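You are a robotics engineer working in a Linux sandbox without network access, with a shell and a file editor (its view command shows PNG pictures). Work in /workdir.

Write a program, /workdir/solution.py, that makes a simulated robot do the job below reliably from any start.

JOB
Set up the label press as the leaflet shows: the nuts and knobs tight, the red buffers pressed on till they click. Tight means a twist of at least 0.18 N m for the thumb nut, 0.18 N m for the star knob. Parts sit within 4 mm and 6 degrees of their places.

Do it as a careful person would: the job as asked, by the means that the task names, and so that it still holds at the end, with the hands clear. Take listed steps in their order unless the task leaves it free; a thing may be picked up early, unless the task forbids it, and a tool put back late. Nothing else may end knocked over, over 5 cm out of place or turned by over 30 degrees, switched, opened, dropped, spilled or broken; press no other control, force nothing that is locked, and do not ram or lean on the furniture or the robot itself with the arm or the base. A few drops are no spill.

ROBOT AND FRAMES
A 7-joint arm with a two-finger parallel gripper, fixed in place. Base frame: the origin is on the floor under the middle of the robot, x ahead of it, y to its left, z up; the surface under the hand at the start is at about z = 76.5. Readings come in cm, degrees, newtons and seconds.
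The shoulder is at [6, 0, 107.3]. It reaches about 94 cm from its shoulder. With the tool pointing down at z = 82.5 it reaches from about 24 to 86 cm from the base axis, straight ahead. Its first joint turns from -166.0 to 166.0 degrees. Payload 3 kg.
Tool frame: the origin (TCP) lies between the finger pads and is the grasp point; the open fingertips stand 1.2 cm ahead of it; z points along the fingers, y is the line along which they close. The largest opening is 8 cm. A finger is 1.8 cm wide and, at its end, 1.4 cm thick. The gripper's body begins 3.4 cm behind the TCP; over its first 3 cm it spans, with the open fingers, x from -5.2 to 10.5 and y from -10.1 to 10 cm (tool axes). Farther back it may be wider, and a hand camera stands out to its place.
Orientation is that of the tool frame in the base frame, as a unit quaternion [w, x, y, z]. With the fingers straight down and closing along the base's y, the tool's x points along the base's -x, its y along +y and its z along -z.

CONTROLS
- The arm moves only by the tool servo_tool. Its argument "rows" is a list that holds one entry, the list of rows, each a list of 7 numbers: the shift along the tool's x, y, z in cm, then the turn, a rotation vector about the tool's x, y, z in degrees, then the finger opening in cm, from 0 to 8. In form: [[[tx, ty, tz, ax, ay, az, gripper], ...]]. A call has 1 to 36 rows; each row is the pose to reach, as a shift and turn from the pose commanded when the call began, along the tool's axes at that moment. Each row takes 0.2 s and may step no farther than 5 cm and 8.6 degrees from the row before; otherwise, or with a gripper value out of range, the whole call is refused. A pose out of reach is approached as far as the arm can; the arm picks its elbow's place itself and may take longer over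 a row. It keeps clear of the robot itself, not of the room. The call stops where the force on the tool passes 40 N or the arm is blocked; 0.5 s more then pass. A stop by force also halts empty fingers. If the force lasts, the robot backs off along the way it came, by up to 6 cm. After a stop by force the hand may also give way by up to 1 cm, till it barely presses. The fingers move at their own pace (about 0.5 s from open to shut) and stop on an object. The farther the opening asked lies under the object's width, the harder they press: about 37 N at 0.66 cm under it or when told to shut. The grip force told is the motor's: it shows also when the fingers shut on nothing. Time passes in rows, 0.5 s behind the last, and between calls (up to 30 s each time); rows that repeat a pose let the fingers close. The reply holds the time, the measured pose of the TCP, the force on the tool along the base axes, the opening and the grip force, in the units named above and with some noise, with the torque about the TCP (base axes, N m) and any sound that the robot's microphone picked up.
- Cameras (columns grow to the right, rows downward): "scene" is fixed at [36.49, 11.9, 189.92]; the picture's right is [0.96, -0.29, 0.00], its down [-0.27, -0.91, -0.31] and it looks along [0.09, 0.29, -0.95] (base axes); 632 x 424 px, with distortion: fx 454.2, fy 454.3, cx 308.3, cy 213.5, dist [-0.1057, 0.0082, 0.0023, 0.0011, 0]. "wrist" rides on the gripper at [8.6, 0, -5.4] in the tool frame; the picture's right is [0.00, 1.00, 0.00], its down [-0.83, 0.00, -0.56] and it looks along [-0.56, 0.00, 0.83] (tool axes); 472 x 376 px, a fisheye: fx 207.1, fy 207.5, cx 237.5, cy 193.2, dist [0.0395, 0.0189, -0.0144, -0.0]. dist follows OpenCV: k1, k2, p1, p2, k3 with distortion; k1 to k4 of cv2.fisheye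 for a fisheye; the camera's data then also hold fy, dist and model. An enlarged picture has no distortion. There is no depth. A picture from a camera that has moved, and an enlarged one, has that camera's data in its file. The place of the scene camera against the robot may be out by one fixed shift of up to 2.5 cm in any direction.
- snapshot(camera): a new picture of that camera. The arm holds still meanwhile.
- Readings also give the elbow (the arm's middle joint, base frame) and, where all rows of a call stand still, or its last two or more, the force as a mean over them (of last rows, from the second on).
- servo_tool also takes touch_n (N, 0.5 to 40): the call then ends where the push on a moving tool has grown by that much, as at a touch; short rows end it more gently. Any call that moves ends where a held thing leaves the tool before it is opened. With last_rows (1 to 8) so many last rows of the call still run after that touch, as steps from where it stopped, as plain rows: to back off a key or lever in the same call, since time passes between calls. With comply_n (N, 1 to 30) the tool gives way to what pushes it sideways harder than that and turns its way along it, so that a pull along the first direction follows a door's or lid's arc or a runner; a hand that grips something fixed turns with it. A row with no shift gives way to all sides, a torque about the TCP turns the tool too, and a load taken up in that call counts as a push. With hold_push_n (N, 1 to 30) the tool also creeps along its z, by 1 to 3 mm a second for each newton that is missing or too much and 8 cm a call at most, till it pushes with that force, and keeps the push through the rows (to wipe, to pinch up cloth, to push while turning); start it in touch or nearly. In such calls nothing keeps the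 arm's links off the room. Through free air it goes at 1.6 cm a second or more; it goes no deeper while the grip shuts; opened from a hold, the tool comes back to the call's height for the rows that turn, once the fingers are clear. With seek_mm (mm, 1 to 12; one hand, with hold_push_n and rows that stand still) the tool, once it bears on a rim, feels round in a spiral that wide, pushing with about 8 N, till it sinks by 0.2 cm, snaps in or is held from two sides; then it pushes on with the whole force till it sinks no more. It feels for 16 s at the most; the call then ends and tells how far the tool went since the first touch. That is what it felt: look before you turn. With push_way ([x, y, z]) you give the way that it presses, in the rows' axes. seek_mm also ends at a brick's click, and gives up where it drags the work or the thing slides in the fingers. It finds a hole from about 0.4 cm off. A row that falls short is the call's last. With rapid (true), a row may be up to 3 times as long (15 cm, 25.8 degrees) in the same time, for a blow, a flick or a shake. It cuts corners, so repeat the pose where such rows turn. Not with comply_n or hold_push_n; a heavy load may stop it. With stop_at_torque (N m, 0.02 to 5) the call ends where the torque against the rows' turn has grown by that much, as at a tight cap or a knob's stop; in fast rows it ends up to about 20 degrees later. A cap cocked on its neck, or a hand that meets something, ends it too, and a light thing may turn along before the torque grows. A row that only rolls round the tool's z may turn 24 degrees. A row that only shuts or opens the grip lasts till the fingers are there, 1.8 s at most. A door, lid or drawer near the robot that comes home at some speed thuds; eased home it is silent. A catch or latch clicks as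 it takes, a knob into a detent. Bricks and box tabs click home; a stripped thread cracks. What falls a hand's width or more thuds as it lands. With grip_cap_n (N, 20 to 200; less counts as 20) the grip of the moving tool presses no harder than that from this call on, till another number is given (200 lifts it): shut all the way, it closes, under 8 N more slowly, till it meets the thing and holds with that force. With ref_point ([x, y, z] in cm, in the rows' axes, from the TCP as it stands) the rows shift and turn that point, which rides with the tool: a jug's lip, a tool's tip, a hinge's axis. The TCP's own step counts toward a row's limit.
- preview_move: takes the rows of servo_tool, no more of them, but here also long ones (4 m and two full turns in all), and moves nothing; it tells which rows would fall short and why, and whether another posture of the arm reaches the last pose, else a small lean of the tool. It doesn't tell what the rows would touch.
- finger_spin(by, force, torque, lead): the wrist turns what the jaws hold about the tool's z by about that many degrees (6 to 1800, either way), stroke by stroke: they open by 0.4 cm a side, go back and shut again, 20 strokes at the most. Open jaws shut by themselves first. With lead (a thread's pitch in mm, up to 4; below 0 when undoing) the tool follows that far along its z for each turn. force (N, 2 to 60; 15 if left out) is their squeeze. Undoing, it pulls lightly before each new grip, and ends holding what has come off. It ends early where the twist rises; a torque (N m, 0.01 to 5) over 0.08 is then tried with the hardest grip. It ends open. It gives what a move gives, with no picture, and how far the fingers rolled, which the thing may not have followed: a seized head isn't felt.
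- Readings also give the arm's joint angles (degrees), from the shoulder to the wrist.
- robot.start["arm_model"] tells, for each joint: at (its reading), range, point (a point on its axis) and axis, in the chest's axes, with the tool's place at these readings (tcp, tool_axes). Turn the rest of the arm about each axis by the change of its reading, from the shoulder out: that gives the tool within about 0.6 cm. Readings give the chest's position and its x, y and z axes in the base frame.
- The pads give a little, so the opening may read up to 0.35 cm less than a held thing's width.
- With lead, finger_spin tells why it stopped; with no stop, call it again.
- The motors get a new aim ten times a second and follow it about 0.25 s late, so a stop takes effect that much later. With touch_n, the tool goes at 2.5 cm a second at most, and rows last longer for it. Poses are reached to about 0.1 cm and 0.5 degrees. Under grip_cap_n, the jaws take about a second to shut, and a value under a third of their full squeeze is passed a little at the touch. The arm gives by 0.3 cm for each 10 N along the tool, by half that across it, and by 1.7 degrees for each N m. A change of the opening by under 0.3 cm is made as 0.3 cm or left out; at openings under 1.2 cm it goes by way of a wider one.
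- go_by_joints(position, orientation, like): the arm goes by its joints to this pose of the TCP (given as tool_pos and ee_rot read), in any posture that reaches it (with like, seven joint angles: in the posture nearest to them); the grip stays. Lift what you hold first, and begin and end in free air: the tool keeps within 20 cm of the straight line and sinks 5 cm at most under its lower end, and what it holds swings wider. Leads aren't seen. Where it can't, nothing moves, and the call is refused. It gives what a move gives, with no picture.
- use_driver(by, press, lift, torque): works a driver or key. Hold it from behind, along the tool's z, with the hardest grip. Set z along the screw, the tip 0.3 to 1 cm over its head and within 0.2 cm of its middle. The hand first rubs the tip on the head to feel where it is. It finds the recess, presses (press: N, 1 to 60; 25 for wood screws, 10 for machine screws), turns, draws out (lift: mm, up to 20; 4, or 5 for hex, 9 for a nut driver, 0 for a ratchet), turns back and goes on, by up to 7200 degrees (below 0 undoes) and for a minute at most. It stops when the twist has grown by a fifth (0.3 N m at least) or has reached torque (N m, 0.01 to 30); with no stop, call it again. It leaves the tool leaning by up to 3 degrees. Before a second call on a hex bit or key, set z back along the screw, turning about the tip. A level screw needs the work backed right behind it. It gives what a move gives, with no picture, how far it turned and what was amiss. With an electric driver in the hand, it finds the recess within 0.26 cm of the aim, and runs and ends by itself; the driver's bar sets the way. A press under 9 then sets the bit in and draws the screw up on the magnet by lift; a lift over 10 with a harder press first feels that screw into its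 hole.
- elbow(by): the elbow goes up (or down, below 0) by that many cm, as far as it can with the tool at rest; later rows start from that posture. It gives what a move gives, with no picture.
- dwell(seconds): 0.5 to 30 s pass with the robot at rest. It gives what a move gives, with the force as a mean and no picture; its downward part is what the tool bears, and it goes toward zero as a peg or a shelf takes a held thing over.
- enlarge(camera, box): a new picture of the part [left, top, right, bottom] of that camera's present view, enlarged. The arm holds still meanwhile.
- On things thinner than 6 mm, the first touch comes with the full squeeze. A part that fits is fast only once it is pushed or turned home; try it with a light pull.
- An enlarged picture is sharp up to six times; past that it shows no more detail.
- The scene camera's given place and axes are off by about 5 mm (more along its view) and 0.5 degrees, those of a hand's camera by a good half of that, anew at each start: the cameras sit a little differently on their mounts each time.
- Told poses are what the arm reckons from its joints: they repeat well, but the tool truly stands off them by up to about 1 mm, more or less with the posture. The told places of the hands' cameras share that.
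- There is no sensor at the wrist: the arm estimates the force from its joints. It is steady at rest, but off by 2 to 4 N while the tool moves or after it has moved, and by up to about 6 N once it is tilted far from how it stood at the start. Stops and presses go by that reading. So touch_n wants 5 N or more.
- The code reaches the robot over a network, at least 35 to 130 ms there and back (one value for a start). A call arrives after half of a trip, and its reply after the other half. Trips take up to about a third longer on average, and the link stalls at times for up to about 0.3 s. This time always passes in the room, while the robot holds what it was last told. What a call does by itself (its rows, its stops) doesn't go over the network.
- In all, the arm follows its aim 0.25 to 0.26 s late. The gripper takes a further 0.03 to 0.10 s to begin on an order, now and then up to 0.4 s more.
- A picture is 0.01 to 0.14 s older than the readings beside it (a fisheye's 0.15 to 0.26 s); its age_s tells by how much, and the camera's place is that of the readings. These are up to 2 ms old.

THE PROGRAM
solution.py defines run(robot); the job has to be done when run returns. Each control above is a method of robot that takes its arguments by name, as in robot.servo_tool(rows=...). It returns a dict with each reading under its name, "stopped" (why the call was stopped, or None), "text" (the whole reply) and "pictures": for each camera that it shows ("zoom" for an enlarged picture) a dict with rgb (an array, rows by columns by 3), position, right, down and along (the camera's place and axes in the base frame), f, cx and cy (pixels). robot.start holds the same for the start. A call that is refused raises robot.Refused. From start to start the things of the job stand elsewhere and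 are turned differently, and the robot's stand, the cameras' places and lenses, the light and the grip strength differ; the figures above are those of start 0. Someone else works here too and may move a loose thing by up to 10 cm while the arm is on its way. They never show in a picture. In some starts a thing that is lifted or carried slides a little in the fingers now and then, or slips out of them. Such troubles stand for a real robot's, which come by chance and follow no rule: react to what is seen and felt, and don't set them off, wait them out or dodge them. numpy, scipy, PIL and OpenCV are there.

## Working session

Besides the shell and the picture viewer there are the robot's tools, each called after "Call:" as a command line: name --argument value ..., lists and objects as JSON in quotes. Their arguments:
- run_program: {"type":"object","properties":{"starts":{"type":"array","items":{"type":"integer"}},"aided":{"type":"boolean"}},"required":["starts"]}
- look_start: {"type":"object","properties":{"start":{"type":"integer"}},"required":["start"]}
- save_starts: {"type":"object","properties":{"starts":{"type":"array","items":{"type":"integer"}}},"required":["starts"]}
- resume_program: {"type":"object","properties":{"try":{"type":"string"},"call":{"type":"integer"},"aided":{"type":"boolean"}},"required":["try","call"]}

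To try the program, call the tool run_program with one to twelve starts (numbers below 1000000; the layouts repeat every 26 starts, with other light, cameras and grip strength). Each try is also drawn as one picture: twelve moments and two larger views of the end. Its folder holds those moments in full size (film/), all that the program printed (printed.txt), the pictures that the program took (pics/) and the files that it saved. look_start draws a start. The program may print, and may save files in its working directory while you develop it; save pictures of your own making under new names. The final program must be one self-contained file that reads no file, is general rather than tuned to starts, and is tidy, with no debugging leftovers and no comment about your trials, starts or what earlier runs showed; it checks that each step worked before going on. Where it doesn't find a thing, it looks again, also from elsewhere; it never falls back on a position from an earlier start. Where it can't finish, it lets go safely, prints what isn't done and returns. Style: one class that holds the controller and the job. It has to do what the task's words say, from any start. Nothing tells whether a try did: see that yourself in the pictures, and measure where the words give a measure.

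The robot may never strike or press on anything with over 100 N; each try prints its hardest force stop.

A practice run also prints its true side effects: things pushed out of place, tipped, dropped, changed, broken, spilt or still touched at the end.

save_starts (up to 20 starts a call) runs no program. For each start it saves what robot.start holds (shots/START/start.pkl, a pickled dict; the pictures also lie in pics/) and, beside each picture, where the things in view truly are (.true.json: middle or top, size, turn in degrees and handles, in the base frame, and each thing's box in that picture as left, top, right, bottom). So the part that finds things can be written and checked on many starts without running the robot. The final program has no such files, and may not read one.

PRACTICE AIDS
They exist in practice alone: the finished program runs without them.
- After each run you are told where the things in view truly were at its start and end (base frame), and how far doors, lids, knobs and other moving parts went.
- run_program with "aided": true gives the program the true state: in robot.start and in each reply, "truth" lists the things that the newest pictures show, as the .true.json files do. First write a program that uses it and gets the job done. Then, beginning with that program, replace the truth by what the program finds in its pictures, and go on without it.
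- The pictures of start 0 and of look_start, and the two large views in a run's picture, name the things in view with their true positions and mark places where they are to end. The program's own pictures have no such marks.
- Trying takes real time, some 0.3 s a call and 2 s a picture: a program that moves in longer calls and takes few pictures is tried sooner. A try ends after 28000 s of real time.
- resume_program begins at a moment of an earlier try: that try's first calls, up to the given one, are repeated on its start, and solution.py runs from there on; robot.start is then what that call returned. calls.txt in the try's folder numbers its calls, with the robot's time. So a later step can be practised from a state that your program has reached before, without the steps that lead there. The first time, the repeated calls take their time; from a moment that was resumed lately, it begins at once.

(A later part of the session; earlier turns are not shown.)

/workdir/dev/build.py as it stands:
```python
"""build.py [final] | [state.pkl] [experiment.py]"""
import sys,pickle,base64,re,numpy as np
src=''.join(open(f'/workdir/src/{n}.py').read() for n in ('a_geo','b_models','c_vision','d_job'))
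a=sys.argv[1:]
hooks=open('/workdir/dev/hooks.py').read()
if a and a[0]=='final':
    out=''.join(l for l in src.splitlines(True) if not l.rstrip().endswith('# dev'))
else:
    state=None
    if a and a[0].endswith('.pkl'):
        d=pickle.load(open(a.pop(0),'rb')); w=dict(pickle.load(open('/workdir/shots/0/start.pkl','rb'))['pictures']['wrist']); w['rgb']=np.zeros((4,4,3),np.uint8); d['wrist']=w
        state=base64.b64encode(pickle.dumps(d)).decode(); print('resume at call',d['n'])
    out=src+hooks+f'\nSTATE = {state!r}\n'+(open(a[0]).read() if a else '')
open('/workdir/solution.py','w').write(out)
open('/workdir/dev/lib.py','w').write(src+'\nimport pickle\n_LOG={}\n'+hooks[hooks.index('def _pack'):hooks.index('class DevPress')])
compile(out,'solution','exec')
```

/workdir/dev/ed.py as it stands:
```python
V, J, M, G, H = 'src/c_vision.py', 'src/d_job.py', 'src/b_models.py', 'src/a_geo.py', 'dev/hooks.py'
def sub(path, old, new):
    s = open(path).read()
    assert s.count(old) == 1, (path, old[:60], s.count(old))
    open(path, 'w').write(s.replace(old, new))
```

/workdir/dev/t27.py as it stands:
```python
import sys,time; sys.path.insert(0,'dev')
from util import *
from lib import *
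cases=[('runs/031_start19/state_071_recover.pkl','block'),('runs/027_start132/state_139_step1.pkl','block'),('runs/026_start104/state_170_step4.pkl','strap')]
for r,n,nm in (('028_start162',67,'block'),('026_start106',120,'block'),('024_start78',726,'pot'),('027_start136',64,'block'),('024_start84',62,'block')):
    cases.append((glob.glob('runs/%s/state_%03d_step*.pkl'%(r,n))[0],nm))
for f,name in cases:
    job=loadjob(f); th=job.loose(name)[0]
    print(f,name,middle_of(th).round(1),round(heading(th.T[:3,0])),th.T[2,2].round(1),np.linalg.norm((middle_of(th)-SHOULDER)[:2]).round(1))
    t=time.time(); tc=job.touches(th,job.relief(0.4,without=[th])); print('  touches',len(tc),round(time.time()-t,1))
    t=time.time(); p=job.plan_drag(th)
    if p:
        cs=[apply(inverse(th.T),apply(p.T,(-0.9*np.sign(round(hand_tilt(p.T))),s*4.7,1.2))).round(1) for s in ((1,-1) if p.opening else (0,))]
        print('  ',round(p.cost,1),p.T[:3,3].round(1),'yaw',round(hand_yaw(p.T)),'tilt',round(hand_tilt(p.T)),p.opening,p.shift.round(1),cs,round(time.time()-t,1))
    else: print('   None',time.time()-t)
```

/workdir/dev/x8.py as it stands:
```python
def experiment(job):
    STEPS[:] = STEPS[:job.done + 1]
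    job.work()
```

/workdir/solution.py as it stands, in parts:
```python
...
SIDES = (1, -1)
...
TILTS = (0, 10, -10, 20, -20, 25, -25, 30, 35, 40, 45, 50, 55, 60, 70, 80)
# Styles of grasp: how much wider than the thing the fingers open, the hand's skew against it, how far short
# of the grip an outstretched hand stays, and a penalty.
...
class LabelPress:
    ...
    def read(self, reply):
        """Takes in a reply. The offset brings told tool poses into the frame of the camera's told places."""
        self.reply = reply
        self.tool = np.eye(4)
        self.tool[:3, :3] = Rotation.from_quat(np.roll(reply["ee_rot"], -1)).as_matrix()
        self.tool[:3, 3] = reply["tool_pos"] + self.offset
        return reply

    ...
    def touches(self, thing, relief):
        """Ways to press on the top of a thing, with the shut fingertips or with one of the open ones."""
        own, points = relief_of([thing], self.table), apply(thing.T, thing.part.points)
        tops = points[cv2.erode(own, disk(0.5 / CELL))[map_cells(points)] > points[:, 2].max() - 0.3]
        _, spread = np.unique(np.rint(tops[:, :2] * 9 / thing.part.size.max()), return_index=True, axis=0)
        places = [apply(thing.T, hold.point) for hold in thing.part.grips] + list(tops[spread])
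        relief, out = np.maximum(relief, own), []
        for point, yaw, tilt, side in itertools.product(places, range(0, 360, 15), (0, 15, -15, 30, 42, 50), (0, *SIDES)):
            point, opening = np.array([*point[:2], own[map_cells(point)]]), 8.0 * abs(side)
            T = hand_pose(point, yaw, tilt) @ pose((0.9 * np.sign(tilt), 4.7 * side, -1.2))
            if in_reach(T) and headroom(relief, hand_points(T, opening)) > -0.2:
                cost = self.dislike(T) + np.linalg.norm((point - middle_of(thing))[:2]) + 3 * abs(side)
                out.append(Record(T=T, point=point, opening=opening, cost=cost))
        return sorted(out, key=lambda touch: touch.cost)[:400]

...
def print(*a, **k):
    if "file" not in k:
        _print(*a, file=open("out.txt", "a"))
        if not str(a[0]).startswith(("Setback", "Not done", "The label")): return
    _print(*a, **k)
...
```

Call:
resume_program --try "027_start132" --call 132 --aided true

```text
start 132: the program ran to its end; ended at 388 s after 44 calls; force stops 0; side effects: none; picture: runs/034_start132/film.png
truly, at the start (base frame, cm): bearing block middle [85.7, 27.3, 76.0], turned 41.0 degrees; bearing strap middle [69.9, -9.1, 75.0], turned 164.0 degrees; guide peg middle [81.0, 10.1, 77.2], turned -122.0 degrees; bearing block middle [70.5, 35.2, 76.0], turned -136.0 degrees; bearing strap middle [57.1, 17.6, 75.0], turned -113.0 degrees; guide peg middle [65.6, 39.4, 77.2], turned 69.0 degrees; hinge arm middle [17.7, 47.3, 76.4], turned 24.0 degrees; label platen middle [68.5, 18.3, 75.3], turned -40.0 degrees; label screen middle [27.9, 72.4, 75.3], turned 23.0 degrees; screen clamp middle [1.5, 60.4, 75.0], turned -79.0 degrees; label squeegee middle [76.2, -1.5, 77.2],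 turned -137.0 degrees; sealed ink pot middle [87.3, 11.6, 76.6], turned -170.0 degrees; thumb nut middle [48.9, 10.4, 75.2], turned 70.0 degrees; rubber buffer middle [53.7, 12.1, 75.4], turned -114.0 degrees; thumb nut middle [67.5, -1.6, 75.2], turned -52.0 degrees; rubber buffer middle [43.5, 7.1, 75.4], turned 23.0 degrees
truly, at the end (base frame, cm): bearing block middle [42.5, 47.4, 78.0], turned 135.0 degrees; bearing strap middle [69.9, -9.1, 75.0], turned 164.0 degrees; guide peg middle [81.0, 10.1, 77.2], turned -122.0 degrees; bearing block middle [54.4, 35.4, 78.0], turned 134.0 degrees; bearing strap middle [57.1, 17.6, 75.0], turned -113.0 degrees; guide peg middle [65.6, 39.4, 77.2], turned 69.0 degrees; hinge arm middle [17.7, 47.3, 76.4], turned 24.0 degrees; label platen middle [66.4, 18.0, 75.3], turned -38.0 degrees; label screen middle [27.9, 72.4, 75.3], turned 23.0 degrees; screen clamp middle [1.5, 60.4, 75.0], turned -79.0 degrees; label squeegee middle [76.2, -1.5, 77.2], turned -137.0 degrees; sealed ink pot middle [87.3, 11.6, 76.6], turned -170.0 degrees; thumb nut middle [67.5, -1.6, 75.2], turned -52.0 degrees; star knob middle [54.6, -1.0, 75.4], turned -123.0 degrees; star knob middle [58.1, 7.2, 75.4], turned 114.0 degrees; leaflet middle [67.2, 59.5, 87.8], turned -42.0 degrees
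The label press is set up.
```

```bash
cd /workdir && export OMP_NUM_THREADS=1 OPENBLAS_NUM_THREADS=1 && cat runs/034_start132/out.txt | cut -c1-150 && python3 - <<'E'
import sys; sys.path.insert(0,'dev')
from ed import *
sub(J,"""        for point, yaw, tilt, side in itertools.product(places, range(0, 360, 15), (0, 15, -15, 30, 42, 50), (0, *SIDES)):
""","""        for point, yaw, tilt, side in itertools.product(places, range(0, 360, 15), PRESSING_TILTS, (0, *SIDES)):
""")
sub(J,"""# Styles of grasp:""","""PRESSING_TILTS = (0, 15, -15, 30, 42, 50)
# Styles of grasp:""")
E
cat > dev/tidy.py <<'E'
import ast,sys,builtins,symtable
src=open('/workdir/solution.py').read()
for i,l in enumerate(src.split('\n')):
    if len(l)>120: print('long',i+1,len(l))
t=ast.parse(src); names=set()
for n in ast.walk(t):
    if isinstance(n,ast.Name) and isinstance(n.ctx,ast.Load): names.add(n.id)
    if isinstance(n,ast.Attribute): names.add(n.attr)
for n in t.body:
    if isinstance(n,(ast.FunctionDef,ast.ClassDef)):
        if n.name not in names and n.name!='run': print('unused',n.name)
        if isinstance(n,ast.ClassDef):
            for m in n.body:
                if isinstance(m,ast.FunctionDef) and m.name not in names and m.name!='__init__': print('unused method',m.name)
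    elif isinstance(n,ast.Assign):
        for tg in ast.walk(n.targets[0]):
            if isinstance(tg,ast.Name) and tg.id not in names: print('unused',tg.id)
def walk(tb):
    for s in tb.get_symbols():
        if s.is_global() and s.is_referenced() and not hasattr(builtins,s.get_name()) and s.get_name() not in top: print('undefined',s.get_name(),tb.get_name())
    for c in tb.get_children(): walk(c)
st=symtable.symtable(src,'s','exec'); top={s.get_name() for s in st.get_symbols() if s.is_assigned() or s.is_imported() or s.is_namespace()}
walk(st); print('checked', src.count('\n'),'lines')
E
python3 dev/build.py final && python3 dev/tidy.py && cp solution.py final_035.py && cp -r src src_bak_035 && sed -n 1,150p solution.py
```

```text
STEP 1 block t 274.1 call 132 cpu 1
   stopped: stopped in row 25: the arm was blocked (forearm on something outside); the commanded pose is now the measured one 300.7
   dragged [-8.7  5.   0. ] [-1.3, -1.7, 1.9]
STEP 1 block t 304.1 call 142 cpu 11
   dragged [-10.   0.   0.] [-1.1, -0.2, 5.9]
STEP 1 block t 331.9 call 152 cpu 20
  pick block tilt 10 roll 19 w 6.2 cost 1.3
  confirm block support 0.95 [0.09 0.14 0.16] [-130, -130]
   width 6.19 grip 43.0 F [-0.6, -0.2, 1.8] at [ 0.09 -0.    0.09]
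   in hand 0.93 [-0.03  0.02  0.   -0.05  0.14  0.21] | free 0.90 [-0.02  0.02  0.  ] [-0.1  0.5  0.2] 
   over: entry 4.60 off [ 0.05 -0.03]
   lowered: gap 4.65 off [-0.04 -0.06] [-0.3 -0.2 -0.4] F [-0.2, 0.6, 1.9] 
   push: gap 3.52 off [0.03 0.05] F [-1.7, 2.7, 1.3]
   seek: gap 0.04 off [ 0.12 -0.04] F [-3.1, -2.7, 7.0] []
   placed support 0.93 [0.12 0.   0.01] [ 0.  -0.1 -0.4]
The label press is set up.
checked 1920 lines
import contextlib
import functools
import itertools
from types import SimpleNamespace as Record

import cv2
import numpy as np
from scipy.spatial import ConvexHull
from scipy.spatial.transform import Rotation

# ---------------------------------------------------------------- frames
# Lengths are in cm and angles in degrees. A pose is a 4 x 4 matrix.


def pose(shift=(0, 0, 0), turn=(0, 0, 0)):
    out = np.eye(4)
    out[:3, :3] = Rotation.from_rotvec(turn, degrees=True).as_matrix()
    out[:3, 3] = shift
    return out


def upright(x, y, z, yaw=0.0):
    return pose((x, y, z), (0, 0, yaw))


def inverse(T):
    out = np.eye(4)
    out[:3, :3] = T[:3, :3].T
    out[:3, 3] = -T[:3, :3].T @ T[:3, 3]
    return out


def about(point, turn):
    """The motion that turns things about a point."""
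    return pose(point, turn) @ pose(-np.asarray(point))


def turned_only(T):
    out = T.copy()
    out[:3, 3] = 0
    return out


def apply(T, points):
    return np.asarray(points, float) @ T[:3, :3].T + T[:3, 3]


def turn_of(T):
    return Rotation.from_matrix(T[:3, :3]).as_rotvec(degrees=True)


def unit(v):
    v = np.asarray(v, float)
    return v / np.maximum(np.linalg.norm(v, axis=-1, keepdims=True), 1e-9)


def turn_between(a, b):
    """The least turn that takes one direction to another."""
    return unit(np.cross(a, b)) * np.degrees(np.arctan2(np.linalg.norm(np.cross(a, b)), a @ b))


def heading(v):
    return float(np.degrees(np.arctan2(v[1], v[0])))


def wrap(angle, period=360.0):
    return (angle + period / 2) % period - period / 2


# ---------------------------------------------------------------- cameras

GAMMA = 2.2


def make_view(picture):
    """A picture with its camera: T is the camera's pose (right, down, along)."""
    axes = np.array([picture["right"], picture["down"], picture["along"]], float).T
    u, _, vt = np.linalg.svd(axes)
    T = np.eye(4)
    T[:3, :3], T[:3, 3] = u @ vt, picture["position"]
    light = cv2.GaussianBlur(picture["rgb"].astype(np.float32) ** GAMMA, (0, 0), 0.7)
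    return Record(rgb=picture["rgb"], light=light, T=T, hand=[], lens=picture.get("model"), dist=picture.get("dist"),
                  f=np.array([picture["f"], picture.get("fy", picture["f"])]),
                  c=np.array([picture["cx"], picture["cy"]]))


def to_pixels(view, v):
    """Pixels of points given in the camera's axes."""
    if view.lens == "fisheye":
        r = np.maximum(np.hypot(v[..., 0], v[..., 1]), 1e-9)
        a = np.arctan2(r, v[..., 2])
        bent = np.where(a < 1.09, a * np.polyval([*view.dist[::-1], 1.0], a * a), 3.0)
        return view.c + view.f * v[..., :2] * (bent / r)[..., None]
    xy = v[..., :2] / np.maximum(v[..., 2:], 1e-3)
    if view.lens == "radial":
        k1, k2, p1, p2, k3 = view.dist
        x, y = xy[..., 0], xy[..., 1]
        r2 = x * x + y * y
        gain = np.where(r2 < 1.5, 1 + r2 * (k1 + r2 * (k2 + r2 * k3)), 1.0)
        xy = np.stack([x * gain + 2 * p1 * x * y + p2 * (r2 + 2 * x * x),
                       y * gain + p1 * (r2 + 2 * y * y) + 2 * p2 * x * y], -1)
    return view.c + view.f * xy


def project(view, points):
    return to_pixels(view, apply(inverse(view.T), points))


def in_picture(view, pixels, margin=0):
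    h, w = view.rgb.shape[:2]
    return ((pixels >= margin) & (pixels <= np.array([w, h]) - 1 - margin)).all(-1)


def sample(image, pixels):
    flat = np.clip(pixels, -1e4, 1e4).astype(np.float32).reshape(pixels.shape[0], -1, 2)
    out = cv2.remap(image, flat[..., 0], flat[..., 1], cv2.INTER_LINEAR, borderMode=cv2.BORDER_REPLICATE)
    return out.reshape(pixels.shape[:-1] + image.shape[2:])


# ---------------------------------------------------------------- shapes
# A shape holds points on its sharp edges (with the edges' directions), its round
# sides (whose outline depends on the eye) and the convex solids that it is made of.

SPACING = 0.15


def shape(*pieces, edges=(), sides=(), solids=()):
    return Record(edges=[*edges] + [e for p in pieces for e in p.edges],
                  sides=[*sides] + [s for p in pieces for s in p.sides],
                  solids=[*solids] + [s for p in pieces for s in p.solids])


def moved(T, item):
    R = T[:3, :3]
    return shape(edges=[(apply(T, p), t @ R.T) for p, t in item.edges],
                 sides=[(apply(T, a), apply(T, b), ra, rb) for a, b, ra, rb in item.sides],
                 solids=[Record(corners=apply(T, s.corners), normals=s.normals @ R.T,
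                                offsets=s.offsets + s.normals @ R.T @ T[:3, 3]) for s in item.solids])


def line(a, b, trim=0.12):
    a, b = np.array(a, float), np.array(b, float)
    length = np.linalg.norm(b - a)
    count = int(np.clip(length / SPACING + 0.37, 3, 40))
    points = a + np.linspace(trim, length - trim, count)[:, None] * unit(b - a)
    return shape(edges=[(points, np.tile(unit(b - a), (count, 1)))])


def loop(x, y, z, radius):
    """A level closed edge; radius is a number or a function of the angle."""
```

```bash
cd /workdir && grep "hold_push_n': 7" -B2 -A1 runs/034_start132/log.txt | cut -c1-480; ls runs/034_start132/ runs/034_start132/film; grep -l "forearm\|upper arm\|arm was blocked" runs/*/log.txt; grep -h "arm was blocked" runs/*/out.txt | cut -c1-150 | sort | uniq -c | sort -rn | head
```

```text
138 servo_tool {'rows': 12} -> time: 292.6 | tool_pos: [92.24, 24.27, 79.9] | ee_rot: [-0.057, 0.898, 0.119, 0.42] | force: [-1.4, -0.6, 0.9] | torque: [-0.04, 0.11, -0.18] | width: 0.0 | grip_force: 33.8 | joint angles: [8.9, 85.2, 11.4, 40.1, -33.0, 5.9, -159.1] | joints allow a turn about the tool's z of: [320.0, -50.0]
139 servo_tool {'rows': 10, 'touch_n': 6} -> time: 295.0 | tool_pos: [92.31, 24.34, 79.01] | ee_rot: [-0.057, 0.897, 0.118, 0.422] | force: [-1.8, -0.8, 2.8] | torque: [-0.12, 0.25, -0.04] | width: 0.0 | grip_force: 33.3 | joint angles: [9.2, 88.7, 12.5, 35.3, -32.1, 6.9, -161.2] | joints allow a turn about the tool's z of: [320.0, -50.0] | stopped in row 9: the force on the tool changed by as much as was asked; the commanded pose now lies on the row's line, as far along as t
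140 servo_tool {'rows': 25, 'hold_push_n': 7, 'push_way': [-0.7706232635173114, 0.0026663572918771278, 0.6372853962430967]} -> time: 300.7 | tool_pos: [84.48, 29.28, 77.45] | ee_rot: [-0.057, 0.895, 0.113, 0.428] | force: [-1.3, -1.7, 1.9] | torque: [-0.12, 0.27, -0.01] | width: 0.0 | grip_force: 32.9 | joint angles: [30.1, 73.4, -22.4, 68.6, -30.7, -13.4, -127.7] | joints allow a turn about the tool's z of: [360.0, -120.0] | the forearm leant on something, up to 42 N | harde
141 servo_tool {'rows': 6} -> time: 302.5 | tool_pos: [84.42, 29.31, 81.36] | ee_rot: [-0.056, 0.895, 0.114, 0.428] | force: [-2.1, 0.1, 1.2] | torque: [-0.25, 0.27, -0.23] | width: 0.0 | grip_force: 32.7 | joint angles: [29.7, 67.0, -20.7, 73.6, -33.7, -12.4, -127.8] | joints allow a turn about the tool's z of: [360.0, -120.0] | the forearm leant on something, up to 5 N | hardest press of base, trunk or arm so far: 42 N | stops so far: 1
--
148 servo_tool {'rows': 16} -> time: 320.8 | tool_pos: [90.6, 20.2, 79.83] | ee_rot: [0.11, 0.874, -0.235, 0.41] | force: [-2.4, -0.9, 0.1] | torque: [0.0, -0.12, 0.23] | width: 7.98 | grip_force: 0.1 | joint angles: [24.8, 77.6, -17.4, 46.1, -44.1, 33.4, -91.6] | joints allow a turn about the tool's z of: [230.0, -120.0] | hardest press of base, trunk or arm so far: 42 N | stops so far: 1
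149 servo_tool {'rows': 10, 'touch_n': 6} -> time: 323.1 | tool_pos: [90.68, 20.33, 78.97] | ee_rot: [0.109, 0.875, -0.235, 0.408] | force: [-2.4, 0.1, 1.7] | torque: [-0.05, 0.04, 0.05] | width: 7.98 | grip_force: 0.1 | joint angles: [24.3, 79.7, -17.1, 43.5, -43.7, 33.9, -92.1] | joints allow a turn about the tool's z of: [230.0, -120.0] | hardest press of base, trunk or arm so far: 42 N | stops so far: 1 | stopped in row 8: the force on the tool changed by as much as was a
150 servo_tool {'rows': 26, 'hold_push_n': 7, 'push_way': [-0.7658465064376823, 0.001010813705032504, 0.6430226332197421]} -> time: 328.9 | tool_pos: [80.66, 20.39, 78.96] | ee_rot: [0.105, 0.874, -0.237, 0.411] | force: [-1.1, -0.2, 5.9] | torque: [0.31, -0.24, -0.03] | width: 7.98 | grip_force: 0.5 | joint angles: [39.8, 60.0, -29.1, 83.9, -57.6, 20.3, -67.3] | joints allow a turn about the tool's z of: [260.0, -140.0] | hardest press of base, trunk or arm so far: 42 N | st
151 servo_tool {'rows': 6} -> time: 330.7 | tool_pos: [80.68, 20.29, 82.61] | ee_rot: [0.109, 0.875, -0.235, 0.408] | force: [-2.9, 0.6, 0.6] | torque: [-0.01, -0.16, -0.07] | width: 7.98 | grip_force: 0.1 | joint angles: [39.5, 55.0, -28.0, 86.6, -57.0, 22.1, -71.1] | joints allow a turn about the tool's z of: [260.0, -140.0] | hardest press of base, trunk or arm so far: 42 N | stops so far: 1
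runs/034_start132/:
calls.txt
f135_scan.jpg
f135_scan.pkl
f145_scan.jpg
f145_scan.pkl
f155_scan.jpg
f155_scan.pkl
f158_pick_block.jpg
f158_pick_block.pkl
f164_check_hold_block.jpg
f164_check_hold_block.pkl
f175_sits_block.jpg
film
film.png
log.txt
out.txt
pics
printed.txt
solution.py
state_132_step1.pkl
state_142_step1.pkl
state_152_step1.pkl
state_176_end.pkl

runs/034_start132/film:
00_274s.png
01_289s.png
02_289s.png
03_307s.png
04_307s.png
05_329s.png
06_329s.png
07_348s.png
08_348s.png
09_380s.png
10_380s.png
11_388s.png
runs/034_start132/log.txt
      1    stopped: stopped in row 25: the arm was blocked (forearm on something outside); the commanded pose is now the measured one 300.7
```

View /workdir/runs/034_start132/film.png

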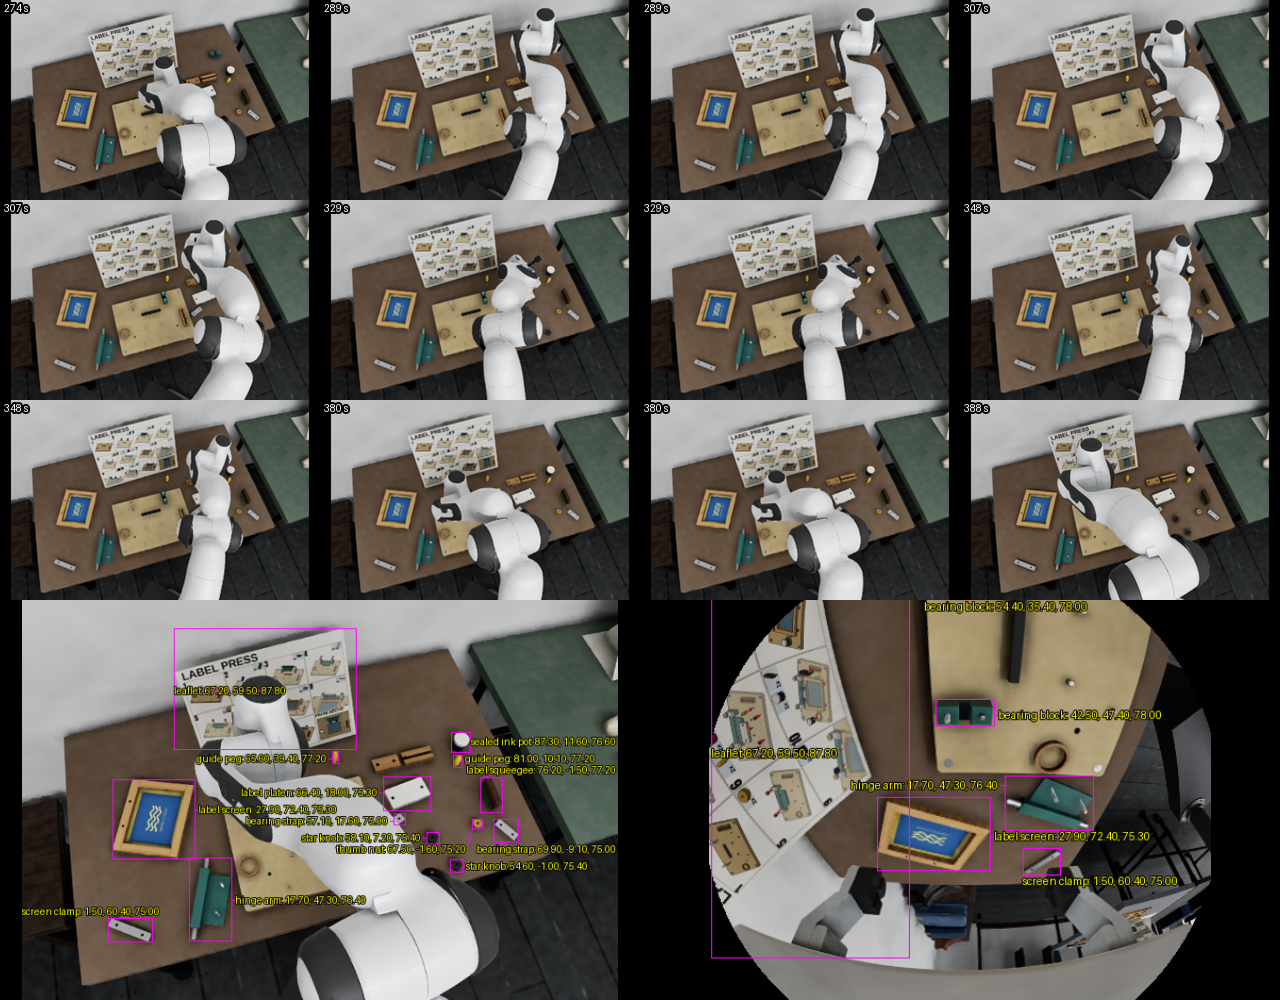

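```bash
cd /workdir && export OMP_NUM_THREADS=1 OPENBLAS_NUM_THREADS=1 && python3 - <<'E'
import sys; sys.path.insert(0,'dev')
from ed import *
sub(J,"PRESSING_TILTS = (0, 15, -15, 30, 42, 50)","# A hand that leans farther while it presses down brings the forearm too near the table.\nPRESSING_TILTS = (0, 15, -15, 30, 42)")
E
python3 dev/build.py runs/027_start132/state_132_step1.pkl dev/x8.py && python3 dev/t27.py
```

```text
resume at call 132
runs/031_start19/state_071_recover.pkl block [ 91.7 -22.9  75.9] -8 1.0 88.7
  touches 24 1.5
   16.1 [ 88.7 -28.6  78.9] yaw -30 tilt 30 8.0 [-1.5 -2.6  0. ] [array([ -4.1, -10.3,   3. ]), array([-0.5, -1.6,  3. ])] 13.6
runs/027_start132/state_139_step1.pkl block [93.9 23.3 75.9] 34 1.0 91.0
  touches 35 1.3
   14.5 [91.3 20.7 78.9] yaw -15 tilt 42 8.0 [-10.   0.   0.] [array([-7.1, -3.9,  3. ]), array([0. , 2.2, 3. ])] 3.4
runs/026_start104/state_170_step4.pkl strap [92.2 43.3 74.9] 74 1.0 96.5
  touches 0 1.6
   None 1.6777198314666748
runs/028_start162/state_067_step1.pkl block [88.5 32.6 75.9] 131 1.0 88.8
  touches 30 1.6
   14.6 [83.  33.3 78.8] yaw 75 tilt 42 8.0 [-2.6 -1.5  0. ] [array([0.3, 1. , 3. ]), array([8.1, 6.3, 3. ])] 6.6
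runs/026_start106/state_120_step1.pkl block [87.8 25.7 75.5] -71 -0.0 85.8
  touches 400 2.7
   6.6 [87.9 25.6 78.1] yaw 0 tilt 30 0.0 [-6.  0.  0.] [array([-1.1, -0. ,  1.3])] 3.7
runs/024_start78/state_726_step16.pkl pot [ 20.3 113.8  76.5] 49 0.0 114.7
  touches 0 0.6
   None 0.6374373435974121
runs/027_start136/state_064_step1.pkl block [88.5 32.5 75.9] 130 1.0 88.7
  touches 27 1.5
   14.9 [83.1 32.5 78.9] yaw 75 tilt 42 8.0 [-2.6 -1.5  0. ] [array([-0.3,  1.3,  3. ]), array([7.5, 6.7, 3. ])] 7.3
runs/024_start84/state_062_step1.pkl block [88.6 32.6 75.9] 131 1.0 88.8
  touches 33 1.5
   14.7 [82.5 31.6 78.8] yaw 90 tilt 30 8.0 [-2.6 -1.5  0. ] [array([-0. ,  1.9,  3. ]), array([6.2, 9. , 3. ])] 9.2
```

Call:
resume_program --try "027_start132" --call 132 --aided true

```text
start 132: the program ran to its end; ended at 342 s after 32 calls; force stops 0; side effects: none; picture: runs/035_start132/film.png
truly, at the start (base frame, cm): bearing block middle [85.7, 27.3, 76.0], turned 41.0 degrees; bearing strap middle [69.9, -9.1, 75.0], turned 164.0 degrees; guide peg middle [81.0, 10.1, 77.2], turned -122.0 degrees; bearing block middle [70.5, 35.2, 76.0], turned -136.0 degrees; bearing strap middle [57.1, 17.6, 75.0], turned -113.0 degrees; guide peg middle [65.6, 39.4, 77.2], turned 69.0 degrees; hinge arm middle [17.7, 47.3, 76.4], turned 24.0 degrees; label platen middle [68.5, 18.3, 75.3], turned -40.0 degrees; label screen middle [27.9, 72.4, 75.3], turned 23.0 degrees; screen clamp middle [1.5, 60.4, 75.0], turned -79.0 degrees; label squeegee middle [76.2, -1.5, 77.2], turned -137.0 degrees; sealed ink pot middle [87.3, 11.6, 76.6], turned -170.0 degrees; thumb nut middle [48.9, 10.4, 75.2], turned 70.0 degrees; rubber buffer middle [53.7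, 12.1, 75.4], turned -114.0 degrees; thumb nut middle [67.5, -1.6, 75.2], turned -52.0 degrees; rubber buffer middle [43.5, 7.1, 75.4], turned 23.0 degrees
truly, at the end (base frame, cm): bearing block middle [42.5, 47.3, 78.0], turned 135.0 degrees; bearing strap middle [69.9, -9.1, 75.0], turned 164.0 degrees; guide peg middle [81.0, 10.1, 77.2], turned -122.0 degrees; bearing block middle [54.4, 35.4, 78.0], turned 134.0 degrees; bearing strap middle [57.1, 17.6, 75.0], turned -113.0 degrees; guide peg middle [65.6, 39.4, 77.2], turned 69.0 degrees; hinge arm middle [17.7, 47.3, 76.4], turned 24.0 degrees; label platen middle [68.5, 18.3, 75.3], turned -40.0 degrees; label screen middle [27.9, 72.4, 75.3], turned 23.0 degrees; screen clamp middle [1.5, 60.4, 75.0], turned -79.0 degrees; label squeegee middle [76.2, -1.5, 77.2], turned -137.0 degrees; sealed ink pot middle [87.3, 11.6, 76.6], turned -170.0 degrees; thumb nut middle [67.5, -1.6, 75.2], turned -52.0 degrees; star knob middle [54.6, -1.0, 75.4], turned -123.0 degrees; star knob middle [58.1, 7.2, 75.4], turned 114.0 degrees; leaflet middle [67.2, 59.5, 87.8], turned -42.0 degrees
The label press is set up.
```

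```bash
cd /workdir && export OMP_NUM_THREADS=1 OPENBLAS_NUM_THREADS=1 && grep -c "leant" runs/035_start132/log.txt; grep -l "leant" runs/*/log.txt; python3 dev/build.py final && python3 dev/tidy.py && cp solution.py final_036.py && rm -rf src_bak_035 && cp -r src src_bak_036 && md5sum solution.py
```

```text
0
runs/034_start132/log.txt
checked 1921 lines
44a2e1f2701886eae7401b82bb834997  solution.py
```

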